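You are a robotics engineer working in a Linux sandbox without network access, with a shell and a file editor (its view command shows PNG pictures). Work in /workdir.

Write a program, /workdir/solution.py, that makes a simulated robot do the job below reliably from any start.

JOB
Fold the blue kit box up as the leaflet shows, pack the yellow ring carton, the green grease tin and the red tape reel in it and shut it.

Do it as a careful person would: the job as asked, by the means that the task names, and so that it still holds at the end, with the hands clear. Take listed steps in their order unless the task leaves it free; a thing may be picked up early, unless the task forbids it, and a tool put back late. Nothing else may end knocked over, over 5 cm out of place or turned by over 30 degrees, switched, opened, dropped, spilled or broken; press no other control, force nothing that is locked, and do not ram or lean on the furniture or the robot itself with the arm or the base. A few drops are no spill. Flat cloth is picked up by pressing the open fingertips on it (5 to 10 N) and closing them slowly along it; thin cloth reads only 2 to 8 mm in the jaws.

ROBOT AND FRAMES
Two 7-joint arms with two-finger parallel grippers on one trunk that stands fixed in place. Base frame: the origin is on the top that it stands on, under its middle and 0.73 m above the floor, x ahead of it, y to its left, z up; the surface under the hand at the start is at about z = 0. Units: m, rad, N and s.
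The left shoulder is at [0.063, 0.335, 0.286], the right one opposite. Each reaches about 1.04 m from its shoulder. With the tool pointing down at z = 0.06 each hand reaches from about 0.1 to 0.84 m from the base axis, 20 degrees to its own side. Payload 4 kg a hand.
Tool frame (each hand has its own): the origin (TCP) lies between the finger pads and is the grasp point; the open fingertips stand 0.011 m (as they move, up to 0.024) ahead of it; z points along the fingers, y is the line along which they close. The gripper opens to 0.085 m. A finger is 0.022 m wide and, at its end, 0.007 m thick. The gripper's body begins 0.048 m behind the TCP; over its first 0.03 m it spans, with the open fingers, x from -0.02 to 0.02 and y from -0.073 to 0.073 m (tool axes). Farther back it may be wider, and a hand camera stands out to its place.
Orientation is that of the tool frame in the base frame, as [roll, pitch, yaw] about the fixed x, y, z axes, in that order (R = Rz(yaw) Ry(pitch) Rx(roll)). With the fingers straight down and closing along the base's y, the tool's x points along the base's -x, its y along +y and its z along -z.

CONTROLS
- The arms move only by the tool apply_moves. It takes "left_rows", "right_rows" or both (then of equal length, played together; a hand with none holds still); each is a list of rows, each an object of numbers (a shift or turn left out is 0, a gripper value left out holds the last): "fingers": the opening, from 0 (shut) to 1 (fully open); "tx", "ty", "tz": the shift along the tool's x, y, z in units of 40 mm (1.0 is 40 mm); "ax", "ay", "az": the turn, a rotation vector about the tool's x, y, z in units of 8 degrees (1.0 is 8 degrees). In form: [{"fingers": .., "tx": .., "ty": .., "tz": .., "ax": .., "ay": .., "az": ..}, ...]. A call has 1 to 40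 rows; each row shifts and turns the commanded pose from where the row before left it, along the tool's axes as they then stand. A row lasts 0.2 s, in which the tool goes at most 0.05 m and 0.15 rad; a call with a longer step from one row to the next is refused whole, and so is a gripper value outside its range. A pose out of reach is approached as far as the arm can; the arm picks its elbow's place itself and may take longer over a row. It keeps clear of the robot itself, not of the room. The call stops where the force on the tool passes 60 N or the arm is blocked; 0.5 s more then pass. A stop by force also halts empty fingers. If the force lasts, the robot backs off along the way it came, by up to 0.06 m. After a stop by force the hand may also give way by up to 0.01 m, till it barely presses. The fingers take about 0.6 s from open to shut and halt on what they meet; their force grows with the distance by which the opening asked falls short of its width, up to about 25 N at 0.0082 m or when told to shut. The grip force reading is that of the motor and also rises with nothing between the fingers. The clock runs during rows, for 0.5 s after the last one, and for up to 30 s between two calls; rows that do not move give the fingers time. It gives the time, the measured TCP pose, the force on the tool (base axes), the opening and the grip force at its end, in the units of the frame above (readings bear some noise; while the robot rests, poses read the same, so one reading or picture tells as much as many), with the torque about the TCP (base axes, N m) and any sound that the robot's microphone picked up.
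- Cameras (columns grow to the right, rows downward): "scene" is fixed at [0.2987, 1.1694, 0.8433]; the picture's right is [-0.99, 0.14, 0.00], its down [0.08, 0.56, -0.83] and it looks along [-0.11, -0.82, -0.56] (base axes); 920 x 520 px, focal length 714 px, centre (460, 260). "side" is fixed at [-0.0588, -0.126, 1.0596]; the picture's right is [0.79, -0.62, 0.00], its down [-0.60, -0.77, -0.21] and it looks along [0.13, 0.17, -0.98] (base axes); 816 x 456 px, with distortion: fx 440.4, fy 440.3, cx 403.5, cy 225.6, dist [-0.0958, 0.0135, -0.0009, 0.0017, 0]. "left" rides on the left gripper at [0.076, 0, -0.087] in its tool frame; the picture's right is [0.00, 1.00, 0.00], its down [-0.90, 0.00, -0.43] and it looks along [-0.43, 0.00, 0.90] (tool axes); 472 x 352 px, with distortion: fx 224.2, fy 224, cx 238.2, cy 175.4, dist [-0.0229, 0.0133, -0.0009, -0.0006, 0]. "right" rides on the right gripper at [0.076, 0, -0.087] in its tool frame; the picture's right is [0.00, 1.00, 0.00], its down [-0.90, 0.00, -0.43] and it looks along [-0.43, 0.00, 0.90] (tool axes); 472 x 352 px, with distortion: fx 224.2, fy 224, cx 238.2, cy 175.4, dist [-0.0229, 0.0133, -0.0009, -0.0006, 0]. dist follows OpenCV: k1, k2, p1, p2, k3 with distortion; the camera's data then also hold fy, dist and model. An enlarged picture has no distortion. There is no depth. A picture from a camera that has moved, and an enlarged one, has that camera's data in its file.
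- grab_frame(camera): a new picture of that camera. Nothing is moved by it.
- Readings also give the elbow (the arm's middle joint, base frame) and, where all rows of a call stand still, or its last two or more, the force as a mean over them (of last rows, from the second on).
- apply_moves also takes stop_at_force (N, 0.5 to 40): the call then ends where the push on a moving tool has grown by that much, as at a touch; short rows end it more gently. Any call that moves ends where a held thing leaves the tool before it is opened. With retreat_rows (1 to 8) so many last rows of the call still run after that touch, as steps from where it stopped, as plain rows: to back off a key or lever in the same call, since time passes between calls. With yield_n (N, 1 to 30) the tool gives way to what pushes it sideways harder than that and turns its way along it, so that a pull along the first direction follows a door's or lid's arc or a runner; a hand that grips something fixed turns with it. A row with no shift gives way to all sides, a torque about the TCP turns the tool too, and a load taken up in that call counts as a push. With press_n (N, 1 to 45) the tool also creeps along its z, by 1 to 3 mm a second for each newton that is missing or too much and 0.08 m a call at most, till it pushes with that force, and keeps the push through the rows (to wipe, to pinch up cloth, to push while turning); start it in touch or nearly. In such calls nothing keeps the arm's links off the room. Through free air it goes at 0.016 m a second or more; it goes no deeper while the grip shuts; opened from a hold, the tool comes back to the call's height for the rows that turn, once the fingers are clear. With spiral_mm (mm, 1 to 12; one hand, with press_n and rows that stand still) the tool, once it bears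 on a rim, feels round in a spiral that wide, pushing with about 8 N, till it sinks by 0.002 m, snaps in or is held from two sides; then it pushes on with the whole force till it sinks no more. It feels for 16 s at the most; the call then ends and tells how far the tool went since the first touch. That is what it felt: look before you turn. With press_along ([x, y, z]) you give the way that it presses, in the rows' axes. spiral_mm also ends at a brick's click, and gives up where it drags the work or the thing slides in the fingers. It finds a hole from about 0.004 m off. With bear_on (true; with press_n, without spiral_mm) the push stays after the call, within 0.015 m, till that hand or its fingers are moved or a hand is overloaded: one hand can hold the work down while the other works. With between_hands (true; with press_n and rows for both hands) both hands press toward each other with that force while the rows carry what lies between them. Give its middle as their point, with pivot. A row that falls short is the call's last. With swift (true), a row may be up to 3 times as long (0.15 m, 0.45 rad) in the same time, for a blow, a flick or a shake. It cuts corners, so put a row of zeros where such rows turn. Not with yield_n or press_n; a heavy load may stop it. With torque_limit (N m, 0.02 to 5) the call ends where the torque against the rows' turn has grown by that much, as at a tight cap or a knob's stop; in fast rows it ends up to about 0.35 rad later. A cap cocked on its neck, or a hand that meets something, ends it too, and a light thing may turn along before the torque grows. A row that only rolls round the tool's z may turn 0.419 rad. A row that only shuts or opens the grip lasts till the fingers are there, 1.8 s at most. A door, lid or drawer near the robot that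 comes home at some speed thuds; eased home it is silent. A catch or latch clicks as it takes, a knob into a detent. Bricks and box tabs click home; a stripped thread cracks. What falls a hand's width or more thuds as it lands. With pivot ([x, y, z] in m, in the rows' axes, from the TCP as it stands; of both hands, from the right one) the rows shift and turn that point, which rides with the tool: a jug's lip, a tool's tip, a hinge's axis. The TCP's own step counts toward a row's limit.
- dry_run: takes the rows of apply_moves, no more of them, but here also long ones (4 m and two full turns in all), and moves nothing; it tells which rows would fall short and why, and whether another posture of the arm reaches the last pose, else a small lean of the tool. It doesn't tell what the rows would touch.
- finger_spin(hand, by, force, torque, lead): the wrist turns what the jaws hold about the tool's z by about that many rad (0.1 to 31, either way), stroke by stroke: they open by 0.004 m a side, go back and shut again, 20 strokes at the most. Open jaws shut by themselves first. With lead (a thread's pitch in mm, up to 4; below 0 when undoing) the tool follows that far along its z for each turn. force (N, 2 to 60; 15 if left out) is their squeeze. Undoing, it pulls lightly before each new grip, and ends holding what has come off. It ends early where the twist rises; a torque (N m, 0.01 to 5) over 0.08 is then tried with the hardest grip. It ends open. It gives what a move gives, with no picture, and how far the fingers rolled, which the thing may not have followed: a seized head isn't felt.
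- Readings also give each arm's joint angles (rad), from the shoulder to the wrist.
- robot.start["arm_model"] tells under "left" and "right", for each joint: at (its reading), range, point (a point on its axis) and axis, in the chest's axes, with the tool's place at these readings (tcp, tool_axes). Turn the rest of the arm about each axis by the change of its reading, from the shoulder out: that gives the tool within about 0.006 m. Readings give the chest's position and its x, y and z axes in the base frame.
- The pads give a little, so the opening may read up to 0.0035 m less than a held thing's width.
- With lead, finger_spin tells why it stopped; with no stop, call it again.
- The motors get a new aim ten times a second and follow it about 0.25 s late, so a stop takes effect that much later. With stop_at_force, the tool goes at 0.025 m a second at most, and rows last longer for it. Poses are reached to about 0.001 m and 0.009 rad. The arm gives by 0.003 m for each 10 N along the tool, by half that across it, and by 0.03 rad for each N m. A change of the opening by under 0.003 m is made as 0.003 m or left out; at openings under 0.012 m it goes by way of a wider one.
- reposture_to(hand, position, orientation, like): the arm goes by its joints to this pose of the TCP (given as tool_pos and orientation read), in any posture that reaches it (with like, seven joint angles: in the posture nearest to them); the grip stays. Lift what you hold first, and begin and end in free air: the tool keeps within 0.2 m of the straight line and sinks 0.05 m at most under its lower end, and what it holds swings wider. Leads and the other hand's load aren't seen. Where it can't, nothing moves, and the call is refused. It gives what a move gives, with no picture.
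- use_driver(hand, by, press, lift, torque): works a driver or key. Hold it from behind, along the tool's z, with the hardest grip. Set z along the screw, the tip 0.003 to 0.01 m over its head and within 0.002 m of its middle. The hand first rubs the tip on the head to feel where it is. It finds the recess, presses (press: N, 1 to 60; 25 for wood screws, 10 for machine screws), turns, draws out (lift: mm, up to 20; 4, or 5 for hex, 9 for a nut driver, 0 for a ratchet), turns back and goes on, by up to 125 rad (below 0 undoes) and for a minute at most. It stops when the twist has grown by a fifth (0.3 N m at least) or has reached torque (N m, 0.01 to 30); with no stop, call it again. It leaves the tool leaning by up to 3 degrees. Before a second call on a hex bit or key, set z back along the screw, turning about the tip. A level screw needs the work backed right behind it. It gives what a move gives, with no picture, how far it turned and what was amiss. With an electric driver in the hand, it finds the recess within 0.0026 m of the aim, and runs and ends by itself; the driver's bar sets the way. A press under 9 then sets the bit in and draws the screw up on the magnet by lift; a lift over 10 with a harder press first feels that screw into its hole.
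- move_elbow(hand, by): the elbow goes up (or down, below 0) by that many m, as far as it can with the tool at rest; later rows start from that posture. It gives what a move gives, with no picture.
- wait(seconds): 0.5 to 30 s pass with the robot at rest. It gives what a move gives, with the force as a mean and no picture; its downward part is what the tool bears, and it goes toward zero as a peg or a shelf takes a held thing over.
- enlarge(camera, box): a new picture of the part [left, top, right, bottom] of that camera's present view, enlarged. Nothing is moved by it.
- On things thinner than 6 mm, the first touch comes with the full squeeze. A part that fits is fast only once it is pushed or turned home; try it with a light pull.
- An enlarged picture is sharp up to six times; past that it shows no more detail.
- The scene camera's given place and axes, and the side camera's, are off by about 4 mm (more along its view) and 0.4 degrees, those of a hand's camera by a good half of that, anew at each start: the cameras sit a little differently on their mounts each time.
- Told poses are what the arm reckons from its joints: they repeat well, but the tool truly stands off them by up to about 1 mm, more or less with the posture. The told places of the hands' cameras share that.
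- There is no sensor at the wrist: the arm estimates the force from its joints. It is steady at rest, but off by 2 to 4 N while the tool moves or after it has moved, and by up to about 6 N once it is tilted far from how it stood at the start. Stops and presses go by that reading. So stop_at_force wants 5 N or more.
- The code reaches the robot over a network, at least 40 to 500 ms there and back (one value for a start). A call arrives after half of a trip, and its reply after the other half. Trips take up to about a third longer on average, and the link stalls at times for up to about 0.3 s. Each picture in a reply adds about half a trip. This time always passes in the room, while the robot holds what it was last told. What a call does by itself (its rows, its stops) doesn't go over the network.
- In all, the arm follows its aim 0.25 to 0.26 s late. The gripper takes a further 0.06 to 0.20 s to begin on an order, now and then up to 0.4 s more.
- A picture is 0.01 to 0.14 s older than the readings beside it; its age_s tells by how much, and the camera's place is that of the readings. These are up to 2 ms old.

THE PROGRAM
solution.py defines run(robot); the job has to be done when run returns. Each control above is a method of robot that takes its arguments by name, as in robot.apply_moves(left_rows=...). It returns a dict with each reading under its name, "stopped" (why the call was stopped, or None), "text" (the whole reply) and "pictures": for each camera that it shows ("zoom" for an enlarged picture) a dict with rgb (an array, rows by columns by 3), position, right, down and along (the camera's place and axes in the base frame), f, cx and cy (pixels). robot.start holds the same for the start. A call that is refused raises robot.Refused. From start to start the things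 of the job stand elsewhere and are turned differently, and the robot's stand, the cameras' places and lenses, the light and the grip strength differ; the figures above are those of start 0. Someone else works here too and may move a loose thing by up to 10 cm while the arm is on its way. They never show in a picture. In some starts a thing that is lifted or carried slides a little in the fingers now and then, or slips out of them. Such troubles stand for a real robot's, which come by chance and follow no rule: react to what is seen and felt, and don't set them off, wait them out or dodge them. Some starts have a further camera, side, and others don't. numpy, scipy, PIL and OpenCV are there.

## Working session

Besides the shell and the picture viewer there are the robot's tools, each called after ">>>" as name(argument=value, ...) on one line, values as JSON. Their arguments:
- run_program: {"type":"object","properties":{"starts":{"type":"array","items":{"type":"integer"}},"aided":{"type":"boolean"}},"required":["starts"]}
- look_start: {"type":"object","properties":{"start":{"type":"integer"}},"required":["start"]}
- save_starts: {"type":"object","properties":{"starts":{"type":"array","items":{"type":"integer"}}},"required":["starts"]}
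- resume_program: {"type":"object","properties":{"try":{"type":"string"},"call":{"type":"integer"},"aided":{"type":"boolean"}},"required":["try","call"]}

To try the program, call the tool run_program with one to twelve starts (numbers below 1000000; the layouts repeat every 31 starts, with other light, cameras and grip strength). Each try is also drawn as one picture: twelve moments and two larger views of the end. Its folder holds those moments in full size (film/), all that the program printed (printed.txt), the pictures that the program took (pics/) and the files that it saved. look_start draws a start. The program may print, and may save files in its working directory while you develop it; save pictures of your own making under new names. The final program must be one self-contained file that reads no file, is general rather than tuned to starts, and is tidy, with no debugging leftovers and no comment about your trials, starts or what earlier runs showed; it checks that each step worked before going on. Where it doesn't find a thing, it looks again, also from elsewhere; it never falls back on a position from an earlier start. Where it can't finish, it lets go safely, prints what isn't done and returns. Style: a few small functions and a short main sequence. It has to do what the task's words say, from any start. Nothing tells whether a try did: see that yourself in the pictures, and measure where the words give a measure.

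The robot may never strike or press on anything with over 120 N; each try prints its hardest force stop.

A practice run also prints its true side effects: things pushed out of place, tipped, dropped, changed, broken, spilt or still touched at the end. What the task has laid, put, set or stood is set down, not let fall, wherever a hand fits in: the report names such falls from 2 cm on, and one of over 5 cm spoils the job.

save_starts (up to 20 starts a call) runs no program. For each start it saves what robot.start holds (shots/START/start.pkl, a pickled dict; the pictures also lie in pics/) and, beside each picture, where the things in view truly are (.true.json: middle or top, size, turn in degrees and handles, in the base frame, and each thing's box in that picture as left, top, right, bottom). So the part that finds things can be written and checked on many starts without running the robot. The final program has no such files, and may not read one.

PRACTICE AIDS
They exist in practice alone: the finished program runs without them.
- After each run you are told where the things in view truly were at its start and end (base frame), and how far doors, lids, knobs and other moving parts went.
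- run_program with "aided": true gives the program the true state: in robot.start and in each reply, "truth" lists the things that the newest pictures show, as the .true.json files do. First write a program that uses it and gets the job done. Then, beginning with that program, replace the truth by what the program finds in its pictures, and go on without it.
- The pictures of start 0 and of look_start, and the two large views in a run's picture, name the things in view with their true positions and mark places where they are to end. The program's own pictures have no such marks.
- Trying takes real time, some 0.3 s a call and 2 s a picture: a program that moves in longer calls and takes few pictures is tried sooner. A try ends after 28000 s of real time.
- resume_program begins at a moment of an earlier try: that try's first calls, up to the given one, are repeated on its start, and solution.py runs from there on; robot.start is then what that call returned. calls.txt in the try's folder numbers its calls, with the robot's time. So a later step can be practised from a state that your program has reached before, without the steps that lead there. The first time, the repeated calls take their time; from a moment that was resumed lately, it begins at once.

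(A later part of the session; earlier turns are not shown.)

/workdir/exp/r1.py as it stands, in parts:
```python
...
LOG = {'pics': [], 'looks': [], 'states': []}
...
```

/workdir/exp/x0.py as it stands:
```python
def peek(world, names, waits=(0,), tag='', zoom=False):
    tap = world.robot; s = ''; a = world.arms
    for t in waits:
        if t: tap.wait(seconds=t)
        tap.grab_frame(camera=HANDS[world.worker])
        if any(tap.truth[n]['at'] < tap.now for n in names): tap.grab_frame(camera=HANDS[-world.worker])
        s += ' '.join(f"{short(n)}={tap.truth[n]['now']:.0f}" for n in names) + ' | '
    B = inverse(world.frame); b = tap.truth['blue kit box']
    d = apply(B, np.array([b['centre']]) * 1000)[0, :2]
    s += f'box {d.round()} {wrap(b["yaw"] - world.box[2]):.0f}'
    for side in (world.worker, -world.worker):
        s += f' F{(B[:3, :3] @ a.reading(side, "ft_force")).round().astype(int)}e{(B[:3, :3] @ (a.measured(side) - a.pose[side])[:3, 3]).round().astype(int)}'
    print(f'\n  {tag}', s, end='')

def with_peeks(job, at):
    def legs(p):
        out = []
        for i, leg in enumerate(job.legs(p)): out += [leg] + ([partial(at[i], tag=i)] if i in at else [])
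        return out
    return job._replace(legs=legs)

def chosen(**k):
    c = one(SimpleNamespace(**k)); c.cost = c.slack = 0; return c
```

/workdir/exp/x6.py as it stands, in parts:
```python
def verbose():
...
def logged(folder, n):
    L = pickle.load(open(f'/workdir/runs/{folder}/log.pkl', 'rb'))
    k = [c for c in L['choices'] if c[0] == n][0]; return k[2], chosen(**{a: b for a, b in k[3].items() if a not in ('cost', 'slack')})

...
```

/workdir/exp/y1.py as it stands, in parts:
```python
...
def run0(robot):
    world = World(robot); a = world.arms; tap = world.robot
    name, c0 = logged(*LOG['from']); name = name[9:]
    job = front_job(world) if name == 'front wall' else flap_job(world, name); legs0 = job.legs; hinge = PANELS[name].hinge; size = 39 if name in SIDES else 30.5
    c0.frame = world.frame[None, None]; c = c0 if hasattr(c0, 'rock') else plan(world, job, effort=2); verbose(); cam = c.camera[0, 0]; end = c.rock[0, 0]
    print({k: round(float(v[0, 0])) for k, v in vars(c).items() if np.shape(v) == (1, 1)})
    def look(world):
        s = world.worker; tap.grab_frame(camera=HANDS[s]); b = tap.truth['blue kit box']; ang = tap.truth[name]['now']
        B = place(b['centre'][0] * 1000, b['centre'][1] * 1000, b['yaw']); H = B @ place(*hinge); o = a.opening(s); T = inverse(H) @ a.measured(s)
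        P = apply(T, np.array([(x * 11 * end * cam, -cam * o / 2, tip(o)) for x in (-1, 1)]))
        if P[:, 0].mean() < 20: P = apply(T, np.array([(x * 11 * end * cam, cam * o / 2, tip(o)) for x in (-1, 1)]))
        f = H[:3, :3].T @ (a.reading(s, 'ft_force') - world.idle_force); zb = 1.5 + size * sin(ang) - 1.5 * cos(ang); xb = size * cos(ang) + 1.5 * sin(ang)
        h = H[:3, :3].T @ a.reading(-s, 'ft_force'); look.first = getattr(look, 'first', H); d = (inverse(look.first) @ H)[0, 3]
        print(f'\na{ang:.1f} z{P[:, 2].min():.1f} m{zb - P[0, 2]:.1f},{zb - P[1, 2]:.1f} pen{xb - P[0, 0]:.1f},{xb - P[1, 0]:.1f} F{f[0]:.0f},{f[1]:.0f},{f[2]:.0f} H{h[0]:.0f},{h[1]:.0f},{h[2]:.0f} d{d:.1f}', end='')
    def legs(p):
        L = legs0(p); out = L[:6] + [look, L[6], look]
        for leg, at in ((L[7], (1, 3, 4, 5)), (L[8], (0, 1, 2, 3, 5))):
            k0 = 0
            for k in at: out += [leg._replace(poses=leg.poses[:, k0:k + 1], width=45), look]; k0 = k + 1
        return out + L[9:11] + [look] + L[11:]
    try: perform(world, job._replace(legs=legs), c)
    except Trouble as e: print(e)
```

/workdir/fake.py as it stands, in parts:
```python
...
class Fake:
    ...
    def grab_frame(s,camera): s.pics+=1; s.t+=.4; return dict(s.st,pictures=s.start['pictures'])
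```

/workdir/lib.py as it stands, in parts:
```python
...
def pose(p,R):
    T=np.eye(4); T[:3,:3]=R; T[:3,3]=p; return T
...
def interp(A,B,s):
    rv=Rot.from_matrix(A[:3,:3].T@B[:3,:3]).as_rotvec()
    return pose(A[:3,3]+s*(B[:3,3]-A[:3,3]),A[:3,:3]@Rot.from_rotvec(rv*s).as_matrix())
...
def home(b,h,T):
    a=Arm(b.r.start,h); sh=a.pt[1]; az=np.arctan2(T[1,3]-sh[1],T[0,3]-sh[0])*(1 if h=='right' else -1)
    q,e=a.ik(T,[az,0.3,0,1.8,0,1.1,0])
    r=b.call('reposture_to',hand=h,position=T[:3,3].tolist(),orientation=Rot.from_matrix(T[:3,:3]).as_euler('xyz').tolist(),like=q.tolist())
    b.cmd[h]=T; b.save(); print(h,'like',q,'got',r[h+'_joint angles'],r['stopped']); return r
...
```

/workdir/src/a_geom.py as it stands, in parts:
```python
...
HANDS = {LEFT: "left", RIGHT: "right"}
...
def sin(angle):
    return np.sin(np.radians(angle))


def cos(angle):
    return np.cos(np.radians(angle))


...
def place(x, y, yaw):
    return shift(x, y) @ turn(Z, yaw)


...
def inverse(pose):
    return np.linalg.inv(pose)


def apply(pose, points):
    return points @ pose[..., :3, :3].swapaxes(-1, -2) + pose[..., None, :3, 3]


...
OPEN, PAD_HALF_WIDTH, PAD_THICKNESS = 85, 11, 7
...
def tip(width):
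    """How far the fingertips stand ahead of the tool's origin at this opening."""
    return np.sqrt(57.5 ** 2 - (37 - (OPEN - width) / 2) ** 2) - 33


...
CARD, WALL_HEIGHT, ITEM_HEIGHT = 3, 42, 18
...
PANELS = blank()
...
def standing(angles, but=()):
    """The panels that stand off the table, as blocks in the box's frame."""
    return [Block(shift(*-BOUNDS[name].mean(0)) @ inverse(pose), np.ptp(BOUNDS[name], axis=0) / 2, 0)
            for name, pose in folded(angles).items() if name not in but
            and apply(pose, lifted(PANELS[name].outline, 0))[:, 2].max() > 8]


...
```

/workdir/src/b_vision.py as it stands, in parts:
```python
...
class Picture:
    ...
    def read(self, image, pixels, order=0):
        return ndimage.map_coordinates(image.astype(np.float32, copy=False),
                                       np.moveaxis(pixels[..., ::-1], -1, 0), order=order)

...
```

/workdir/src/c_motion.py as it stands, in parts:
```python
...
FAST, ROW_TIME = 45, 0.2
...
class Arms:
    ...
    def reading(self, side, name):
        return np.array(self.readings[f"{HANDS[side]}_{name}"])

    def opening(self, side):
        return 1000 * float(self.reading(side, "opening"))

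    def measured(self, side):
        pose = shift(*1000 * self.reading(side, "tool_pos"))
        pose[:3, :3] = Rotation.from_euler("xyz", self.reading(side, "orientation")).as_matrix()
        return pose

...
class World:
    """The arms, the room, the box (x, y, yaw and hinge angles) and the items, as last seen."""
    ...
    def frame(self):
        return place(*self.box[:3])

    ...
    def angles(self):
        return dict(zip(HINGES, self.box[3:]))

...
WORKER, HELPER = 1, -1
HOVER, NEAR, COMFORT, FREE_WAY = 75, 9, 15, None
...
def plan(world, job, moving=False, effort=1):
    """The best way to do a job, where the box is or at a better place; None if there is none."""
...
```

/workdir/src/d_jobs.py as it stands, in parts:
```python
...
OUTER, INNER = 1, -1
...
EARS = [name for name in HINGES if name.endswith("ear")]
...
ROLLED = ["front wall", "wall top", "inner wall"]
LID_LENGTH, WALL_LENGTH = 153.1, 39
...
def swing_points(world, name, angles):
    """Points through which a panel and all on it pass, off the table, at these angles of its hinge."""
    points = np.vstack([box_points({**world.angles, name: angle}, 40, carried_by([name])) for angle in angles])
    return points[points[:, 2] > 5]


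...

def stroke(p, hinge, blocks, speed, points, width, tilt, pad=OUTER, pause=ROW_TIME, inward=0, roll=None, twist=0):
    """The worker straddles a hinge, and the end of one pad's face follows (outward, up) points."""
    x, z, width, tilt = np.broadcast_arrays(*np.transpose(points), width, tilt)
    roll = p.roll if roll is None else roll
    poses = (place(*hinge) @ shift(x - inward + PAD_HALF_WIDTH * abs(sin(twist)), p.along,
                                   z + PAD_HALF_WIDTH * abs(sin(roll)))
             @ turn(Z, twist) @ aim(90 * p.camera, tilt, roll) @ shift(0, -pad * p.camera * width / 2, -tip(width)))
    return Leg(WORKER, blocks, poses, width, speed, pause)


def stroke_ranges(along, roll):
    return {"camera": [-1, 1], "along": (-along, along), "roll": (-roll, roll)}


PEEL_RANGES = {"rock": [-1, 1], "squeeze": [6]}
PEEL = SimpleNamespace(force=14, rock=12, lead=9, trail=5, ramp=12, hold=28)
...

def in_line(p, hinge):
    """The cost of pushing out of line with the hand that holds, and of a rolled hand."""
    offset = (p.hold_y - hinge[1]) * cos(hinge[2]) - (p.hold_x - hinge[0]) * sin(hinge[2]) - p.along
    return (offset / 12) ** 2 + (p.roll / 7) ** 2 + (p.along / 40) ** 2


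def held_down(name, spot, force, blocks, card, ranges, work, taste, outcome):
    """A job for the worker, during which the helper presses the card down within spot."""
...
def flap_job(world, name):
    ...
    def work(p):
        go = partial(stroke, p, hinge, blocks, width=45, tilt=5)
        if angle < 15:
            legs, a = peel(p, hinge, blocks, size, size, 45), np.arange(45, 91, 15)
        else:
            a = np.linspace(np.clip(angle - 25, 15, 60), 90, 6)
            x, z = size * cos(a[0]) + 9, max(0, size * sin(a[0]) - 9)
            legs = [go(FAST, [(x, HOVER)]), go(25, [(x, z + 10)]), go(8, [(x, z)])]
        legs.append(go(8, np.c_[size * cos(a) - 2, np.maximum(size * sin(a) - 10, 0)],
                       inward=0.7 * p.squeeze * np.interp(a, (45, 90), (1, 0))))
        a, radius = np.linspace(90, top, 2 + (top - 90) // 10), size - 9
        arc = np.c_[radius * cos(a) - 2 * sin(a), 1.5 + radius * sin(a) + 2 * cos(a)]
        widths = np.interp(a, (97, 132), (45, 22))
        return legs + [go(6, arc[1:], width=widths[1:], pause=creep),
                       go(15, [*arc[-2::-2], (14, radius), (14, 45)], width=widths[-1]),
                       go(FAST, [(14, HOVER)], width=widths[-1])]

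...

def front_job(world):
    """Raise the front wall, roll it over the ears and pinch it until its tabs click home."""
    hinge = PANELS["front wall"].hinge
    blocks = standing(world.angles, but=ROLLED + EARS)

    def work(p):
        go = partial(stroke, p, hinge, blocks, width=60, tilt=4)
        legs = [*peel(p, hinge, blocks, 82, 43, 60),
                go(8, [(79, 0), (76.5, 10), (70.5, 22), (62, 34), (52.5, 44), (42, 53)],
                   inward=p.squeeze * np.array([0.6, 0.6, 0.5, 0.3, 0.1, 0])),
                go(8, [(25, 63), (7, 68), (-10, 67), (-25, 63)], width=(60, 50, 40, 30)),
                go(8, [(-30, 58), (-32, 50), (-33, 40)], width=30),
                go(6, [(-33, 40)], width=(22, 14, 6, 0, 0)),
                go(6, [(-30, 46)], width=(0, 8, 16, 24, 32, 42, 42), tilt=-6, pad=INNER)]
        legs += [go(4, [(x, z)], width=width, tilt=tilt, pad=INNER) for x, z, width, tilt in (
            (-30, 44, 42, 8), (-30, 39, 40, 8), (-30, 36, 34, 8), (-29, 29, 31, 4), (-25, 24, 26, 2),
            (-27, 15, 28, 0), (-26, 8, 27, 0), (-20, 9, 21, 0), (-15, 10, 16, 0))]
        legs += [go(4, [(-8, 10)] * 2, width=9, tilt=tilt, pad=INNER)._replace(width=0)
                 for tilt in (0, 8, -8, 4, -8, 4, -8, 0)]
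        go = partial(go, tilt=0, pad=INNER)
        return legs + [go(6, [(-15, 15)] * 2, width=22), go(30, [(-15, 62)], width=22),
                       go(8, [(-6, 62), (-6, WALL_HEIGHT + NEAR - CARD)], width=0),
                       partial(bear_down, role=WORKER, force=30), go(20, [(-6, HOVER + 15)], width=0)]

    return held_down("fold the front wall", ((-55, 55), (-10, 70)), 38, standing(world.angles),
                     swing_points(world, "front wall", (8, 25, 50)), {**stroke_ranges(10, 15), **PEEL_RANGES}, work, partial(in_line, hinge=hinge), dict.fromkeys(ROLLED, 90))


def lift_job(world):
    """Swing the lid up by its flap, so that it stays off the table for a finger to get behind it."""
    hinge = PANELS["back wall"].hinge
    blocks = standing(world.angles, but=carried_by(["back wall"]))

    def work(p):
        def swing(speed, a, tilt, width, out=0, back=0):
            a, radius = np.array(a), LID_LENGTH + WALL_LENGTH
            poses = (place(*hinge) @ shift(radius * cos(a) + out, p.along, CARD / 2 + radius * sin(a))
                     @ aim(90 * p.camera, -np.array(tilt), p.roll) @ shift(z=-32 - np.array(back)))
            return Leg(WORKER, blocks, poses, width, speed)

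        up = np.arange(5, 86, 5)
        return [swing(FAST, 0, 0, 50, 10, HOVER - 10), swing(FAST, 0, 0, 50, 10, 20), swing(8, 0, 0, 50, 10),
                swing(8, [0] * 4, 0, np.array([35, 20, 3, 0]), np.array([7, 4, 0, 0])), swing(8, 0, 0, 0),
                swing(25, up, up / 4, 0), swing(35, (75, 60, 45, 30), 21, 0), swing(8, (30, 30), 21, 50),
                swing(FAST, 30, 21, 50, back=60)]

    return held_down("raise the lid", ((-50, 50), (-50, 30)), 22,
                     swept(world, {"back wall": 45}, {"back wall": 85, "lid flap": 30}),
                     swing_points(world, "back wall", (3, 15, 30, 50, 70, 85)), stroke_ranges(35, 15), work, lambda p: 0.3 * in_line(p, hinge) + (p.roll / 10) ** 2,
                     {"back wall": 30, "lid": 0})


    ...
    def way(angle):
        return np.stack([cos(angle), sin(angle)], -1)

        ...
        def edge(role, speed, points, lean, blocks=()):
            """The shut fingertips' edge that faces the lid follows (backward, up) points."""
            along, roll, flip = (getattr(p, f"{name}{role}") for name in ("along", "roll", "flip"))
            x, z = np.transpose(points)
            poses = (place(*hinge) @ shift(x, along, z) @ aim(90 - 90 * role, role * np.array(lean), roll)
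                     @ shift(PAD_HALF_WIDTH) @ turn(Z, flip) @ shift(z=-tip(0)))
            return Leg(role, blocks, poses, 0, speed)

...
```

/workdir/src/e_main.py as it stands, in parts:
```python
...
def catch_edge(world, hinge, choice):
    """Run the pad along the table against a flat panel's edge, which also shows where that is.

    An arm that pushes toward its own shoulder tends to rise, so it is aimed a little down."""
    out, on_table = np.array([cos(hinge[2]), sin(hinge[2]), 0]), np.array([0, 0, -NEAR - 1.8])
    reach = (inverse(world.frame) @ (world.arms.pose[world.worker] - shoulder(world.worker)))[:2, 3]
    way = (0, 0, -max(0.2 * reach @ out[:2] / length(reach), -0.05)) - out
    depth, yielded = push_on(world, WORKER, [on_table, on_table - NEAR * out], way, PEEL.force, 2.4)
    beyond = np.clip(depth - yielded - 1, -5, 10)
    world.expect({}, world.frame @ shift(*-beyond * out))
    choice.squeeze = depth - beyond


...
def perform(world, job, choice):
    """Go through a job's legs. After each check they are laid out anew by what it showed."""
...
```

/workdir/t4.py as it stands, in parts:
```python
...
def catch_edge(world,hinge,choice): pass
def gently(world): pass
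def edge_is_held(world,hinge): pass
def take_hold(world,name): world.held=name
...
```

```bash
cd /workdir && python - <<'E'
s=open('src/d_jobs.py').read()
a=s.index('PEEL_RANGES = {'); b=s.index('def in_line')
new='''PEEL_RANGES = {"rock": [-1, 1], "squeeze": [6], "sink": [1.8]}
PEEL = SimpleNamespace(force=14, rock=11, lead=9, trail=5, ramp=13, hold=32)


def peel(p, hinge, blocks, size, radius, width):
    """Get a pad under the edge of a flat panel, and bend the panel up a little.

    One corner of the pad lifts the edge by friction while the pad rocks onto its other corner,
    which is then turned in below the edge."""
    go = partial(stroke, p, hinge, blocks, width=width, tilt=4.5, roll=0, twist=-PEEL.lead * p.rock)
    a = np.arange(10, 36, 5)
    return [go(FAST, [(size + NEAR, HOVER)]), go(30, [(size + NEAR, NEAR)]), partial(catch_edge, hinge=hinge, choice=p),
            go(5, np.c_[size - np.array([0, 0.5, 1, 1.5, 2]), (0.5, 1, 2, 3, 3)], inward=p.squeeze, sink=p.sink,
               roll=PEEL.rock * p.rock * np.array([0.35, 0.7, 1, 1, 1]),
               twist=p.rock * np.array([-PEEL.lead] * 3 + [-1, PEEL.trail])),
            go(5, np.c_[size - radius * (1 - cos(a)) - 3, radius * sin(a) - 2.5], inward=p.squeeze, sink=p.sink,
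               tilt=np.interp(a, (5, 15), (6, PEEL.ramp)), twist=PEEL.trail * p.rock * np.interp(a, (20, 35), (1, 0)),
               roll=p.roll + (PEEL.rock * p.rock - p.roll) * np.interp(a, (15, 35), (1, 0))),
            partial(edge_is_held, hinge=hinge)]


'''
s=s[:a]+new+s[b:]
s=s.replace('inward=0, roll=None, twist=0):','inward=0, sink=0, roll=None, twist=0):').replace('z + PAD_HALF_WIDTH * abs(sin(roll)))','z - sink + PAD_HALF_WIDTH * abs(sin(roll)))')
open('src/d_jobs.py','w').write(s)
s=open('src/e_main.py').read()
s=s.replace('''    choice.squeeze = depth - beyond
''','''    choice.squeeze, choice.sink = depth - beyond, 1.8 - depth * way[Z]
''')
open('src/e_main.py','w').write(s)
s=open('exp/y1.py').read()
s=s.replace("(L[7], (1, 3, 4, 5))","(L[7], (1, 2, 3, 4))").replace("verbose(); cam","c.sink = np.full((1, 1), 1.8); cam")
open('exp/y1.py','w').write(s)
E
./mk2 exp/r1.py exp/x0.py exp/x6.py exp/y1.py
cat > exp/y2.py <<'E'
# trace of the front job
ORIGINAL = True
def run0(robot):
    world = World(robot); a = world.arms; tap = world.robot
    name, c = logged(*LOG['from']); c.frame = world.frame[None, None]; c.sink = np.full((1, 1), 1.8)
    job = front_job(world); legs0 = job.legs; hinge = PANELS['front wall'].hinge
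    if REPLAN: c = plan(world, job, effort=2)
    def look(world, tag):
        s = world.worker; tap.grab_frame(camera=HANDS[s])
        if any(tap.truth[n]['at'] < tap.now for n in ROLLED): tap.grab_frame(camera=HANDS[-s])
        b = tap.truth['blue kit box']; H = place(b['centre'][0] * 1000, b['centre'][1] * 1000, b['yaw']) @ place(*hinge); o = a.opening(s); T = inverse(H) @ a.measured(s)
        P = apply(T, np.array([(0, y * o / 2, tip(o)) for y in (-1, 1)])); P = P[np.argsort(-P[:, 0])]
        f = H[:3, :3].T @ (a.reading(s, 'ft_force') - world.idle_force)
        print(f'\n{tag} ' + ','.join(f"{tap.truth[n]['now']:.0f}" for n in ROLLED) + f' o{P[0, 0]:.0f},{P[0, 2]:.0f} i{P[1, 0]:.0f},{P[1, 2]:.0f} F{f[0]:.0f},{f[2]:.0f} k{a.clicks}', end='')
    def legs(p):
        out = []
        for i, leg in enumerate(legs0(p)):
            if isinstance(leg, Leg) and leg.role == WORKER and i in SPLIT:
                w = np.broadcast_to(leg.width, leg.poses.shape[1])
                for k in range(leg.poses.shape[1]): out += [leg._replace(poses=leg.poses[:, k:k + 1], width=w[k]), partial(look, tag=f'{i}.{k}')]
            else: out += [leg] + [partial(look, tag=i)] * (i in PEEK)
        return out
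    try: perform(world, job._replace(legs=legs), c)
    except Trouble as e: print(e)
REPLAN = False; SPLIT = (10, 11, 12); PEEK = (7, 8, 13, 14, 16, 18, 20, 23, 31)
E
```

```text
(no output)
```

>>> resume_program(try="088_start5", call=43, aided=true)

```text
start 5: the program ran to its end; ended at 122 s after 38 calls; force stops 0; side effects: none; picture: runs/090_start5/film.png
truly, at the start (base frame, m): blue kit box middle [0.328, -0.334, 0.002], turned -166.0 degrees; yellow ring carton middle [0.131, -0.06, 0.009], turned 167.0 degrees; blue kit box inside top [0.328, -0.336, 0.003], turned -166.0 degrees; green grease tin middle [0.609, -0.382, 0.009], turned -56.0 degrees; red tape reel middle [0.568, -0.585, 0.009], turned -146.0 degrees; leaflet middle [0.443, -0.052, 0.133], turned -57.0 degrees; blue kit box lid middle [0.375, -0.526, 0.002], turned to 0.0 degrees (shut 90.0, open 0.0); blue kit box lid flap middle [0.397, -0.615, 0.002], turned to 0.0 degrees (shut 90.0, open 0.0); blue kit box left lid wing middle [0.465, -0.506, 0.002], turned to 0.0 degrees (shut 90.0, open 0.0); blue kit box inner wall middle [0.292, -0.192, 0.002], turned to 0.0 degrees (shut 90.0, open 0.0); blue kit box left front ear middle [0.401, -0.211, 0.002], turned to 0.0 degrees (shut 90.0, open 0.0); blue kit box right lid wing middle [0.286, -0.55, 0.002], turned to 0.0 degrees (shut 90.0, open 0.0); blue kit box back wall middle [0.352, -0.433, 0.002], turned to -0.0 degrees (shut 90.0, open 0.0); blue kit box wall top middle [0.298, -0.214, 0.002], turned to 0.0 degrees (shut 90.0, open 0.0); blue kit box left back ear middle [0.45, -0.408, 0.002], turned to 0.0 degrees (shut 90.0, open 0.0); blue kit box front wall middle [0.303, -0.236, 0.002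], turned to -0.0 degrees (shut 90.0, open 0.0)
truly, at the end (base frame, m): blue kit box middle [0.322, -0.341, 0.002], turned -166.0 degrees; yellow ring carton middle [0.131, -0.06, 0.009], turned 167.0 degrees; blue kit box inside top [0.323, -0.342, 0.003], turned -166.0 degrees; green grease tin middle [0.609, -0.382, 0.009], turned -56.0 degrees; red tape reel middle [0.568, -0.585, 0.009], turned -146.0 degrees; blue kit box left side middle [0.404, -0.32, 0.021], turned to 80.7 degrees (shut 90.0, open 0.0); blue kit box right side middle [0.224, -0.366, 0.002], turned to 0.1 degrees (shut 90.0, open 0.0); blue kit box left back ear middle [0.433, -0.416, 0.02], turned to -11.5 degrees (shut 90.0, open 0.0); blue kit box left front ear middle [0.384, -0.22, 0.02], turned to -11.5 degrees (shut 90.0, open 0.0); blue kit box front wall middle [0.297, -0.243, 0.002], turned to 0.1 degrees (shut 90.0, open 0.0); blue kit box right front ear middle [0.199, -0.266, 0.002], turned to 0.1 degrees (shut 90.0, open 0.0); blue kit box wall top middle [0.292, -0.22, 0.002], turned to -0.0 degrees (shut 90.0, open 0.0); blue kit box back wall middle [0.347, -0.439, 0.002], turned to 0.0 degrees (shut 90.0, open 0.0); blue kit box right back ear middle [0.249, -0.463, 0.002], turned to 0.1 degrees (shut 90.0, open 0.0); blue kit box inner wall middle [0.286, -0.199, 0.002], turned to -0.0 degrees (shut 90.0, open 0.0); blue kit box left lid wing middle [0.46, -0.512, 0.002], turned to -0.0 degrees (shut 90.0, open 0.0)
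truly, parts that move: blue kit box lid turns from 90 (shut) to 0 (open) degrees: 0 at the start, -0.1 to 0 on the way, -0.1 at the end; blue kit box lid flap turns from 90 (shut) to 0 (open) degrees: 0 at the start, 0 to 0 on the way, 0 at the end; blue kit box left lid wing turns from 90 (shut) to 0 (open) degrees: 0 at the start, 0 to 0 on the way, -0 at the end; blue kit box inner wall turns from 90 (shut) to 0 (open) degrees: 0 at the start, 0 to 0 on the way, -0 at the end; blue kit box left front ear turns from 90 (shut) to 0 (open) degrees: 0 at the start, -11.5 to 0 on the way, -11.5 at the end; blue kit box right lid wing turns from 90 (shut) to 0 (open) degrees: 0 at the start, 0 to 0 on the way, 0 at the end; blue kit box back wall turns from 90 (shut) to 0 (open) degrees: -0 at the start, -0 to 0.1 on the way, 0 at the end; blue kit box wall top turns from 90 (shut) to 0 (open) degrees: 0 at the start, 0 to 0 on the way, -0 at the end
{'side': -1, 'hold_x': 45, 'hold_y': -6, 'hold_yaw': 85, 'hold_lean': -30, 'hold_sway': 4, 'camera': -1, 'along': -7, 'roll': -3, 'rock': 1, 'squeeze': 6, 'sink': 2}
[43 75s] left side R0/0
a0.0 z9.2 m-9.3,-9.2 pen-10.0,-13.4 F-1,-1,-2 H-2,10,31 d0.0
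a-0.0 z-0.1 m0.0,0.1 pen0.4,-2.9 F13,1,3 H-3,10,31 d-0.2
a4.0 z0.0 m-0.3,2.7 pen1.2,-2.0 F12,-2,0 H-3,8,30 d-0.5
a6.0 z0.1 m-0.2,4.0 pen0.7,-2.5 F12,-4,-2 H-3,8,30 d-1.5
a7.4 z1.3 m-0.6,3.7 pen1.2,0.9 F12,-1,-3 H-3,8,30 d-1.5
a7.5 z1.4 m-0.5,3.7 pen-1.6,0.2 F11,0,-2 H-4,7,30 d-2.7
a8.9 z2.2 m-0.4,3.9 pen-0.5,1.0 F13,-1,-2 H-4,7,30 d-2.7
a13.3 z5.2 m-0.4,3.8 pen-0.4,1.1 F12,-2,-2 H-4,6,30 d-2.7
a18.5 z8.7 m0.8,3.8 pen-0.5,0.9 F13,-2,-2 H-4,5,30 d-3.9
a24.3 z12.2 m2.5,4.0 pen0.2,1.0 F12,0,-1 H-5,5,29 d-3.9
a36.1 z17.9 m5.4,4.1 pen1.7,1.4 F11,1,-1 H-5,4,30 d-3.9
a82.2 z31.2 m8.7,7.4 pen1.0,0.7 F6,0,1 H-5,4,29 d-3.9 > ls=81 mv2 
end 121s cpu 4
```

```bash
cd /workdir && ./mk2 exp/r1.py exp/x0.py exp/x6.py exp/y2.py
```

```text
(no output)
```

>>> resume_program(try="088_start14", call=135, aided=true)

```text
start 14: the program ran to its end; ended at 349 s after 68 calls; force stops 0; side effects: kit box is still touched; kit box inner is still touched; picture: runs/091_start14/film.png
truly, at the start (base frame, m): blue kit box middle [0.15, -0.143, 0.002], turned 176.0 degrees; yellow ring carton middle [0.14, 0.153, 0.009], turned -41.0 degrees; blue kit box inside top [0.15, -0.144, 0.003], turned 176.0 degrees; green grease tin middle [0.098, -0.57, 0.009], turned 134.0 degrees; red tape reel middle [-0.002, -0.47, 0.009], turned -51.0 degrees; leaflet middle [0.445, -0.283, 0.133], turned -97.0 degrees; blue kit box left lid wing middle [0.229, -0.348, 0.002], turned to 0.0 degrees (shut 90.0, open 0.0); blue kit box left front ear middle [0.257, -0.047, 0.002], turned to 0.0 degrees (shut 90.0, open 0.0); blue kit box lid flap middle [0.132, -0.431, 0.002], turned to 0.0 degrees (shut 90.0, open 0.0); blue kit box left back ear middle [0.244, -0.249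, 0.002], turned to 0.0 degrees (shut 90.0, open 0.0); blue kit box left side middle [0.251, -0.149, 0.002], turned to 0.0 degrees (shut 90.0, open 0.0); blue kit box lid middle [0.138, -0.339, 0.002], turned to 0.0 degrees (shut 90.0, open 0.0)
truly, at the end (base frame, m): blue kit box middle [0.478, 0.201, 0.001], turned 131.0 degrees; yellow ring carton middle [0.14, 0.153, 0.009], turned -41.0 degrees; blue kit box inside top [0.477, 0.2, 0.003], turned 131.0 degrees; green grease tin middle [0.098, -0.57, 0.009], turned 134.0 degrees; red tape reel middle [-0.002, -0.47, 0.009], turned -51.0 degrees; blue kit box inner wall middle [0.553, 0.266, 0.043], turned to 3.2 degrees (shut 90.0, open 0.0); blue kit box front wall middle [0.553, 0.266, 0.012], turned to 31.9 degrees (shut 90.0, open 0.0); blue kit box back wall middle [0.402, 0.135, 0.001], turned to 0.3 degrees (shut 90.0, open 0.0); blue kit box wall top middle [0.563, 0.275, 0.025], turned to 93.6 degrees (shut 90.0, open 0.0); blue kit box right front ear middle [0.497, 0.3, 0.025], turned to 88.3 degrees (shut 90.0, open 0.0); blue kit box right back ear middle [0.377, 0.197, 0.025], turned to 88.5 degrees (shut 90.0, open 0.0); blue kit box left back ear middle [0.461, 0.101, 0.025], turned to 88.4 degrees (shut 90.0, open 0.0); blue kit box left front ear middle [0.578, 0.206, 0.026], turned to 90.0 degrees (shut 90.0, open 0.0); blue kit box right side middle [0.422, 0.266, 0.021], turned to 78.2 degrees (shut 90.0, open 0.0); blue kit box left side middle [0.535, 0.137, 0.021], turned to 77.7 degrees (shut 90.0, open 0.0); blue kit box lid middle [0.33, 0.072, 0.002], turned to -0.2 degrees (shut 90.0, open 0.0)
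truly, parts that move: blue kit box left lid wing turns from 90 (shut) to 0 (open) degrees: 0 at the start, 0 to 0.1 on the way, 0 at the end; blue kit box left front ear turns from 90 (shut) to 0 (open) degrees: 0 at the start, -33.8 to 131.6 on the way, 90 at the end; blue kit box lid flap turns from 90 (shut) to 0 (open) degrees: 0 at the start, 0 to 0 on the way, 0 at the end; blue kit box left back ear turns from 90 (shut) to 0 (open) degrees: 0 at the start, -33.8 to 88.6 on the way, 88.4 at the end; blue kit box left side turns from 90 (shut) to 0 (open) degrees: 0 at the start, -1 to 91.9 on the way, 77.7 at the end; blue kit box lid turns from 90 (shut) to 0 (open) degrees: 0 at the start, -0.3 to 0 on the way, -0.2 at the end; blue kit box front wall turns from 90 (shut) to 0 (open) degrees: -0 at the start, -5.4 to 90.7 on the way, 31.9 at the end; blue kit box wall top turns from 90 (shut) to 0 (open) degrees: 0 at the start, -1.6 to 157.2 on the way, 93.6 at the end
[135 274s] front wall L0/0
7 2,4,4 o83,7 i20,10 F14,1 k0
8 -0,29,16 o72,27 i9,40 F12,5 k0
10.0 -0,10,2 o82,7 i19,10 F11,2 k0
10.1 -0,19,8 o79,17 i16,20 F10,2 k0
10.2 2,28,13 o72,28 i10,32 F8,3 k0
10.3 8,38,14 o63,39 i1,42 F4,2 k0
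10.4 15,44,14 o54,47 i-8,51 F3,1 k0
10.5 24,47,14 o42,56 i-19,60 F2,0 k0
11.0 42,46,12 o25,66 i-36,70 F2,1 k0
11.1 58,46,11 o7,70 i-44,74 F1,2 k0
11.2 74,45,11 o-12,70 i-53,73 F1,2 k0
11.3 87,44,10 o-27,66 i-57,68 F0,2 k0
12.0 91,48,11 o-31,62 i-62,64 F-0,3 k0
12.1 91,61,13 o-34,54 i-64,56 F-2,4 k0
12.2 91,79,13 o-35,43 i-66,45 F-2,4 k0
13 85,87,11 o-37,42 i-37,42 F-2,4 k0
14 54,69,6 o10,53 i-33,49 F0,4 k0
16 47,104,7 o10,40 i-30,45 F3,8 k0
18 52,108,5 o7,40 i-26,41 F5,18 k0
20 38,118,0 o14,34 i-17,33 F10,28 k0
23 22,128,-2 o21,27 i-1,26 F20,22 k0
31 25,157,11 o-7,13 i-7,13 F-2,3 k0 the card gives no resistance
end 349s cpu 2
```

>>> resume_program(try="088_start11", call=150, aided=true)

```text
start 11: the program ran to its end; ended at 446 s after 65 calls; force stops 0; side effects: kit box is still touched; picture: runs/092_start11/film.png
truly, at the start (base frame, m): blue kit box middle [0.229, 0.183, 0.002], turned 165.0 degrees; yellow ring carton middle [0.18, 0.537, 0.009], turned 111.0 degrees; blue kit box inside top [0.229, 0.181, 0.003], turned 165.0 degrees; green grease tin middle [0.291, -0.16, 0.009], turned -126.0 degrees; red tape reel middle [0.099, -0.174, 0.009], turned 41.0 degrees; blue kit box left back ear middle [0.3, 0.059, 0.002], turned to 0.0 degrees (shut 90.0, open 0.0); blue kit box left lid wing middle [0.266, -0.034, 0.002], turned to 0.0 degrees (shut 90.0, open 0.0); blue kit box left side middle [0.327, 0.156, 0.002], turned to 0.0 degrees (shut 90.0, open 0.0); leaflet middle [0.503, 0.247, 0.133], turned -87.0 degrees; blue kit box back wall middle [0.203, 0.085, 0.002], turned to -0.0 degrees (shut 90.0, open 0.0); blue kit box lid middle [0.178, -0.007, 0.002], turned to 0.0 degrees (shut 90.0, open 0.0); blue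 kit box left front ear middle [0.354, 0.255, 0.002], turned to 0.0 degrees (shut 90.0, open 0.0); blue kit box lid flap middle [0.154, -0.096, 0.002], turned to 0.0 degrees (shut 90.0, open 0.0); blue kit box inner wall middle [0.268, 0.324, 0.002], turned to 0.0 degrees (shut 90.0, open 0.0); blue kit box wall top middle [0.262, 0.303, 0.002], turned to 0.0 degrees (shut 90.0, open 0.0); blue kit box right lid wing middle [0.089, 0.014, 0.002], turned to 0.0 degrees (shut 90.0, open 0.0)
truly, at the end (base frame, m): blue kit box middle [0.245, 0.485, 0.001], turned -178.0 degrees; yellow ring carton middle [0.069, 0.706, 0.009], turned 0.0 degrees; blue kit box inside top [0.245, 0.483, 0.003], turned -178.0 degrees; green grease tin middle [0.291, -0.16, 0.009], turned -126.0 degrees; red tape reel middle [0.099, -0.174, 0.009], turned 41.0 degrees; blue kit box inner wall middle [0.242, 0.59, 0.04], turned to 1.5 degrees (shut 90.0, open 0.0); blue kit box front wall middle [0.242, 0.584, 0.009], turned to 23.4 degrees (shut 90.0, open 0.0); blue kit box back wall middle [0.248, 0.384, 0.001], turned to 0.3 degrees (shut 90.0, open 0.0); blue kit box wall top middle [0.242, 0.601, 0.02], turned to 93.1 degrees (shut 90.0, open 0.0); blue kit box left back ear middle [0.312, 0.407, 0.025], turned to 85.2 degrees (shut 90.0, open 0.0); blue kit box left front ear middle [0.305, 0.565, 0.026], turned to 88.5 degrees (shut 90.0, open 0.0); blue kit box right front ear middle [0.182, 0.562, 0.025], turned to 88.3 degrees (shut 90.0, open 0.0); blue kit box right back ear middle [0.185, 0.401, 0.024], turned to 80.8 degrees (shut 90.0, open 0.0); blue kit box left side middle [0.331, 0.487, 0.021], turned to 77.7 degrees (shut 90.0, open 0.0); blue kit box right side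 middle [0.161, 0.482, 0.021], turned to 80.9 degrees (shut 90.0, open 0.0); blue kit box lid middle [0.251, 0.288, 0.002], turned to -0.3 degrees (shut 90.0, open 0.0)
truly, parts that move: blue kit box left back ear turns from 90 (shut) to 0 (open) degrees: 0 at the start, -18.9 to 85.4 on the way, 85.2 at the end; blue kit box left lid wing turns from 90 (shut) to 0 (open) degrees: 0 at the start, 0 to 0 on the way, 0 at the end; blue kit box left side turns from 90 (shut) to 0 (open) degrees: 0 at the start, 0 to 92.3 on the way, 77.7 at the end; blue kit box back wall turns from 90 (shut) to 0 (open) degrees: -0 at the start, -0 to 0.5 on the way, 0.3 at the end; blue kit box lid turns from 90 (shut) to 0 (open) degrees: 0 at the start, -0.6 to 0 on the way, -0.3 at the end; blue kit box left front ear turns from 90 (shut) to 0 (open) degrees: 0 at the start, -18.8 to 120.7 on the way, 88.5 at the end; blue kit box lid flap turns from 90 (shut) to 0 (open) degrees: 0 at the start, 0 to 0 on the way, 0 at the end; blue kit box inner wall turns from 90 (shut) to 0 (open) degrees: 0 at the start, -6.5 to 14.5 on the way, 1.5 at the end
[150 350s] front wall L0/0
7 2,3,3 o82,5 i20,9 F13,-1 k0
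8 6,19,14 o72,24 i10,37 F13,6 k0
10.0 0,9,4 o80,3 i18,6 F11,3 k0
10.1 5,13,7 o78,14 i15,17 F9,4 k0
10.2 10,18,11 o73,26 i11,29 F11,2 k0
10.3 13,28,14 o64,37 i2,41 F7,4 k0
10.4 18,38,14 o54,46 i-7,50 F6,1 k0
10.5 28,38,13 o44,55 i-17,59 F6,3 k0
11.0 44,40,11 o27,65 i-34,69 F5,3 k0
11.1 63,38,8 o7,70 i-44,73 F5,2 k0
11.2 79,37,8 o-11,68 i-51,71 F4,4 k0
11.3 91,38,8 o-25,64 i-56,66 F5,1 k0
12.0 91,46,10 o-29,60 i-60,62 F6,2 k0
12.1 91,60,11 o-33,53 i-64,55 F5,4 k0
12.2 91,77,13 o-34,43 i-65,45 F1,7 k0
13 87,83,12 o-36,42 i-36,42 F-0,6 k0
14 54,69,4 o11,51 i-31,46 F1,2 k0
16 45,103,5 o12,38 i-28,43 F5,12 k0
18 49,112,0 o8,37 i-25,39 F10,24 k0
20 36,123,-5 o15,31 i-18,30 F20,36 k0
23 15,135,-6 o21,22 i-1,21 F27,25 k0
31 15,157,13 o-4,11 i-4,11 F1,6 k0 the card gives no resistance
end 446s cpu 3
```

```bash
cd /workdir && python - <<'E'
s=open('src/d_jobs.py').read()
a=s.index('def front_job'); b=s.index('def lift_job')
new='''def front_job(world):
    """Raise the front wall, roll it over the ears and pinch it until its tabs click home."""
    hinge = PANELS["front wall"].hinge
    blocks = standing(world.angles, but=ROLLED + EARS)
    wall, top, inner = (world.angles[name] for name in ROLLED)

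    def work(p):
        outside = partial(stroke, p, hinge, blocks, width=60, tilt=4)
        inside = partial(outside, pad=INNER)
        curl = [*peel(p, hinge, blocks, 82, 43, 60),
                outside(8, [(68, 26), (62, 34), (52.5, 44), (42, 53)], inward=p.squeeze * np.array([0.5, 0.3, 0.1, 0])),
                outside(10, [(25, 63), (7, 68), (-10, 67), (-25, 63)], width=(60, 50, 40, 30)),
                outside(8, [(-30, 58), (-32, 50), (-33, 42)], width=30, pause=1),
                outside(20, [(-22, 60), (0, 72), (30, 70), (56, 64)], width=(30, 40, 55, 60), pause=0),
                outside(25, [(56, 92)])]
        tip_in = [inside(FAST, [(58, 92), (58, 56)], width=0),
                  inside(10, [(32, 58), (11, 61), (-5, 60), (-15, 54), (-21, 46), (-22, 41.5)], width=0,
                         tilt=(4, 4, 0, -5, -10, -12)),
                  partial(note_give, choice=p),
                  inside(6, [(-22, 41.5)] * 5 + [(-24, 41.5), (-28, 41)], width=(0, 0, 8, 16, 26, 34, 38),
                         tilt=[-12] * 6 + [0], sink=p.sink)]
        a = np.linspace(np.clip(wall - 15, 10, 45), 90, 7)
        arc = np.c_[WALL_LENGTH * cos(a) - 1, np.maximum(WALL_LENGTH * sin(a) - 9, 0)]
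        straddle = [outside(FAST, [(arc[0, 0] + 16, 92)]), outside(25, [arc[0] + (16, 10)]),
                    outside(8, [arc[0] + (16, 0), *arc]), outside(6, [(-1, 37)] * 4, width=(60, 50, 40, 30), tilt=17)]
        legs = straddle if top + inner > 82 else tip_in if wall + top + inner > 60 else curl + tip_in
        legs += [inside(4, [(x, z)], width=width, tilt=tilt, sink=share * p.sink) for x, z, width, tilt, share in (
            (-30, 39, 35, 8, 1), (-30, 36, 33, 8, 1), (-29, 29, 31, 4, 0.7), (-25, 24, 26, 2, 0.4),
            (-27, 15, 28, 0, 0), (-26, 8, 27, 0, 0), (-20, 9, 21, 0, 0), (-15, 12, 16, 0, 0))]
        legs += [inside(4, [(-8, z)] * 2, width=9, tilt=tilt)._replace(width=0)
                 for z, tilt in ((12, 0), (9, 8), (7, -8), (6, 4), (6, -8), (6, 4), (6, -8), (9, 0))]
        inside = partial(inside, tilt=0)
        return legs + [inside(6, [(-15, 15)] * 2, width=22), inside(30, [(-15, 62)], width=22),
                       inside(8, [(-6, 62), (-6, WALL_HEIGHT + NEAR - CARD)], width=0),
                       partial(bear_down, role=WORKER, force=30), inside(20, [(-6, HOVER + 15)], width=0)]

    return held_down("fold the front wall", ((-55, 55), (-10, 70)), 30, standing(world.angles),
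                     swing_points(world, "front wall", (8, 25, 50)), {**stroke_ranges(10, 15), **PEEL_RANGES}, work,
                     partial(in_line, hinge=hinge), dict.fromkeys(ROLLED, 90))


'''
s=s[:a]+new+s[b:]
s=s.replace('''        return legs + [go(6, arc[1:], width=widths[1:], pause=creep),
''','''        return legs + [go(6, arc[1:], width=widths[1:]), partial(note_give, choice=p),
                       go(6, arc[-1:], width=widths[-1], sink=p.sink, pause=creep),
''')
open('src/d_jobs.py','w').write(s)
s=open('src/e_main.py').read()
s=s.replace('''def edge_is_held(''','''def note_give(world, choice):
    """How far the card has pushed the worker up, so that the next legs can make up for it."""
    arms = world.arms
    choice.sink = np.clip((arms.measured(world.worker) - arms.pose[world.worker])[Z, 3], 0, 10)


def edge_is_held(''')
open('src/e_main.py','w').write(s)
s=open('t4.py').read()
s=s.replace('def gently(','def note_give(world,choice): pass\ndef gently(')
open('t4.py','w').write(s)
s=open('exp/y2.py').read()
s=s.replace('SPLIT = (10, 11, 12); PEEK = (7, 8, 13, 14, 16, 18, 20, 23, 31)','SPLIT = (16, 18); PEEK = (8, 10, 11, 12, 13, 15, 19, 20, 21, 22, 24, 26, 27, 28, 29, 34, 36)')
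open('exp/y2.py','w').write(s)
E
./mk2 exp/r1.py exp/x0.py exp/x6.py exp/y2.py
```

```text
(no output)
```

>>> resume_program(try="088_start14", call=135, aided=true)

```text
start 14: the program ran to its end; ended at 356 s after 83 calls; force stops 0; side effects: none; picture: runs/093_start14/film.png
truly, at the start (base frame, m): blue kit box middle [0.15, -0.143, 0.002], turned 176.0 degrees; yellow ring carton middle [0.14, 0.153, 0.009], turned -41.0 degrees; blue kit box inside top [0.15, -0.144, 0.003], turned 176.0 degrees; green grease tin middle [0.098, -0.57, 0.009], turned 134.0 degrees; red tape reel middle [-0.002, -0.47, 0.009], turned -51.0 degrees; leaflet middle [0.445, -0.283, 0.133], turned -97.0 degrees; blue kit box left lid wing middle [0.229, -0.348, 0.002], turned to 0.0 degrees (shut 90.0, open 0.0); blue kit box left front ear middle [0.257, -0.047, 0.002], turned to 0.0 degrees (shut 90.0, open 0.0); blue kit box lid flap middle [0.132, -0.431, 0.002], turned to 0.0 degrees (shut 90.0, open 0.0); blue kit box left back ear middle [0.244, -0.249, 0.002], turned to 0.0 degrees (shut 90.0, open 0.0); blue kit box left side middle [0.251, -0.149, 0.002], turned to 0.0 degrees (shut 90.0, open 0.0); blue kit box lid middle [0.138, -0.339, 0.002], turned to 0.0 degrees (shut 90.0, open 0.0)
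truly, at the end (base frame, m): blue kit box middle [0.475, 0.2, 0.002], turned 131.0 degrees; yellow ring carton middle [0.14, 0.153, 0.009], turned -41.0 degrees; blue kit box inside top [0.474, 0.199, 0.003], turned 131.0 degrees; green grease tin middle [0.098, -0.57, 0.009], turned 134.0 degrees; red tape reel middle [-0.002, -0.47, 0.009], turned -51.0 degrees; blue kit box wall top middle [0.534, 0.252, 0.041], turned to 90.0 degrees (shut 90.0, open 0.0); blue kit box inner wall middle [0.531, 0.249, 0.021], turned to 89.0 degrees (shut 90.0, open 0.0); blue kit box front wall middle [0.537, 0.254, 0.021], turned to 89.2 degrees (shut 90.0, open 0.0); blue kit box right back ear middle [0.377, 0.193, 0.021], turned to 88.4 degrees (shut 90.0, open 0.0); blue kit box left back ear middle [0.456, 0.103, 0.021], turned to 88.4 degrees (shut 90.0, open 0.0); blue kit box right front ear middle [0.496, 0.295, 0.021], turned to 89.5 degrees (shut 90.0, open 0.0); blue kit box back wall middle [0.399, 0.133, 0.002], turned to 0.0 degrees (shut 90.0, open 0.0); blue kit box left front ear middle [0.572, 0.209, 0.021], turned to 89.5 degrees (shut 90.0, open 0.0); blue kit box right side middle [0.421, 0.262, 0.021], turned to 88.9 degrees (shut 90.0, open 0.0); blue kit box left side middle [0.529, 0.139, 0.021], turned to 88.9 degrees (shut 90.0, open 0.0); blue kit box lid middle [0.327, 0.07, 0.002], turned to -0.0 degrees (shut 90.0, open 0.0)
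truly, parts that move: blue kit box left lid wing turns from 90 (shut) to 0 (open) degrees: 0 at the start, 0 to 0 on the way, 0 at the end; blue kit box left front ear turns from 90 (shut) to 0 (open) degrees: 0 at the start, 0 to 96.1 on the way, 89.5 at the end; blue kit box lid flap turns from 90 (shut) to 0 (open) degrees: 0 at the start, 0 to 0 on the way, 0 at the end; blue kit box left back ear turns from 90 (shut) to 0 (open) degrees: 0 at the start, 0 to 88.5 on the way, 88.4 at the end; blue kit box left side turns from 90 (shut) to 0 (open) degrees: 0 at the start, 0 to 90.7 on the way, 88.9 at the end; blue kit box lid turns from 90 (shut) to 0 (open) degrees: 0 at the start, -0.2 to 0 on the way, -0 at the end; blue kit box right side turns from 90 (shut) to 0 (open) degrees: 86.2 at the start, 86.2 to 90.4 on the way, 88.9 at the end; blue kit box right back ear turns from 90 (shut) to 0 (open) degrees: 88.5 at the start, 88.4 to 88.5 on the way, 88.4 at the end
[135 274s] front wall L0/0
8 1,26,15 o73,27 i11,39 F12,4 k0
10 24,46,13 o44,55 i-17,59 F3,-0 k0
11 85,48,10 o-25,66 i-56,68 F1,3 k0
12 91,77,11 o-34,46 i-65,47 F-1,5 k0
13 48,39,2 o55,65 i-6,70 F-0,0 k0
15 48,39,2 o56,58 i56,58 F0,-1 k0
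16.0 55,41,2 o30,60 i30,60 F1,-1 k0
16.1 72,44,2 o9,63 i9,63 F1,-0 k0
16.2 81,49,3 o-6,63 i-6,63 F-0,1 k0
16.3 88,59,4 o-16,56 i-16,56 F1,2 k0
16.4 91,70,7 o-22,50 i-22,50 F2,4 k0
16.5 91,78,10 o-23,45 i-23,45 F1,6 k0
18.0 91,82,10 o-23,44 i-23,44 F1,5 k0
18.1 91,83,10 o-23,43 i-23,43 F1,5 k0
18.2 91,84,9 o-16,45 i-24,43 F-1,5 k0
18.3 91,85,8 o-8,46 i-24,43 F-0,4 k0
18.4 91,86,8 o1,48 i-24,43 F-0,5 k0
18.5 91,86,8 o7,49 i-26,42 F1,4 k0
18.6 91,87,8 o9,42 i-29,41 F1,4 k0
19 91,88,8 o3,35 i-32,40 F0,3 k0
20 91,91,10 o1,34 i-31,38 F0,4 k0
21 91,97,13 o1,31 i-31,33 F-0,3 k0
22 91,98,26 o1,27 i-26,28 F1,8 k0
24 91,98,49 o1,13 i-26,13 F2,6 k0
26 89,97,59 o2,13 i-20,13 F0,0 k0
27 88,96,62 o2,14 i-19,14 F-3,1 k0
28 88,94,65 o2,12 i-18,14 F-3,6 k0
29 91,86,73 o5,16 i-18,13 F-0,11 k0
34 90,74,107 o1,11 i-8,11 F1,2 k0
36 89,77,101 o7,64 i-16,64 F-1,-1 k0 > fw=89 wt=90 iw=89 mv3 clicks 2
end 356s cpu 4
```

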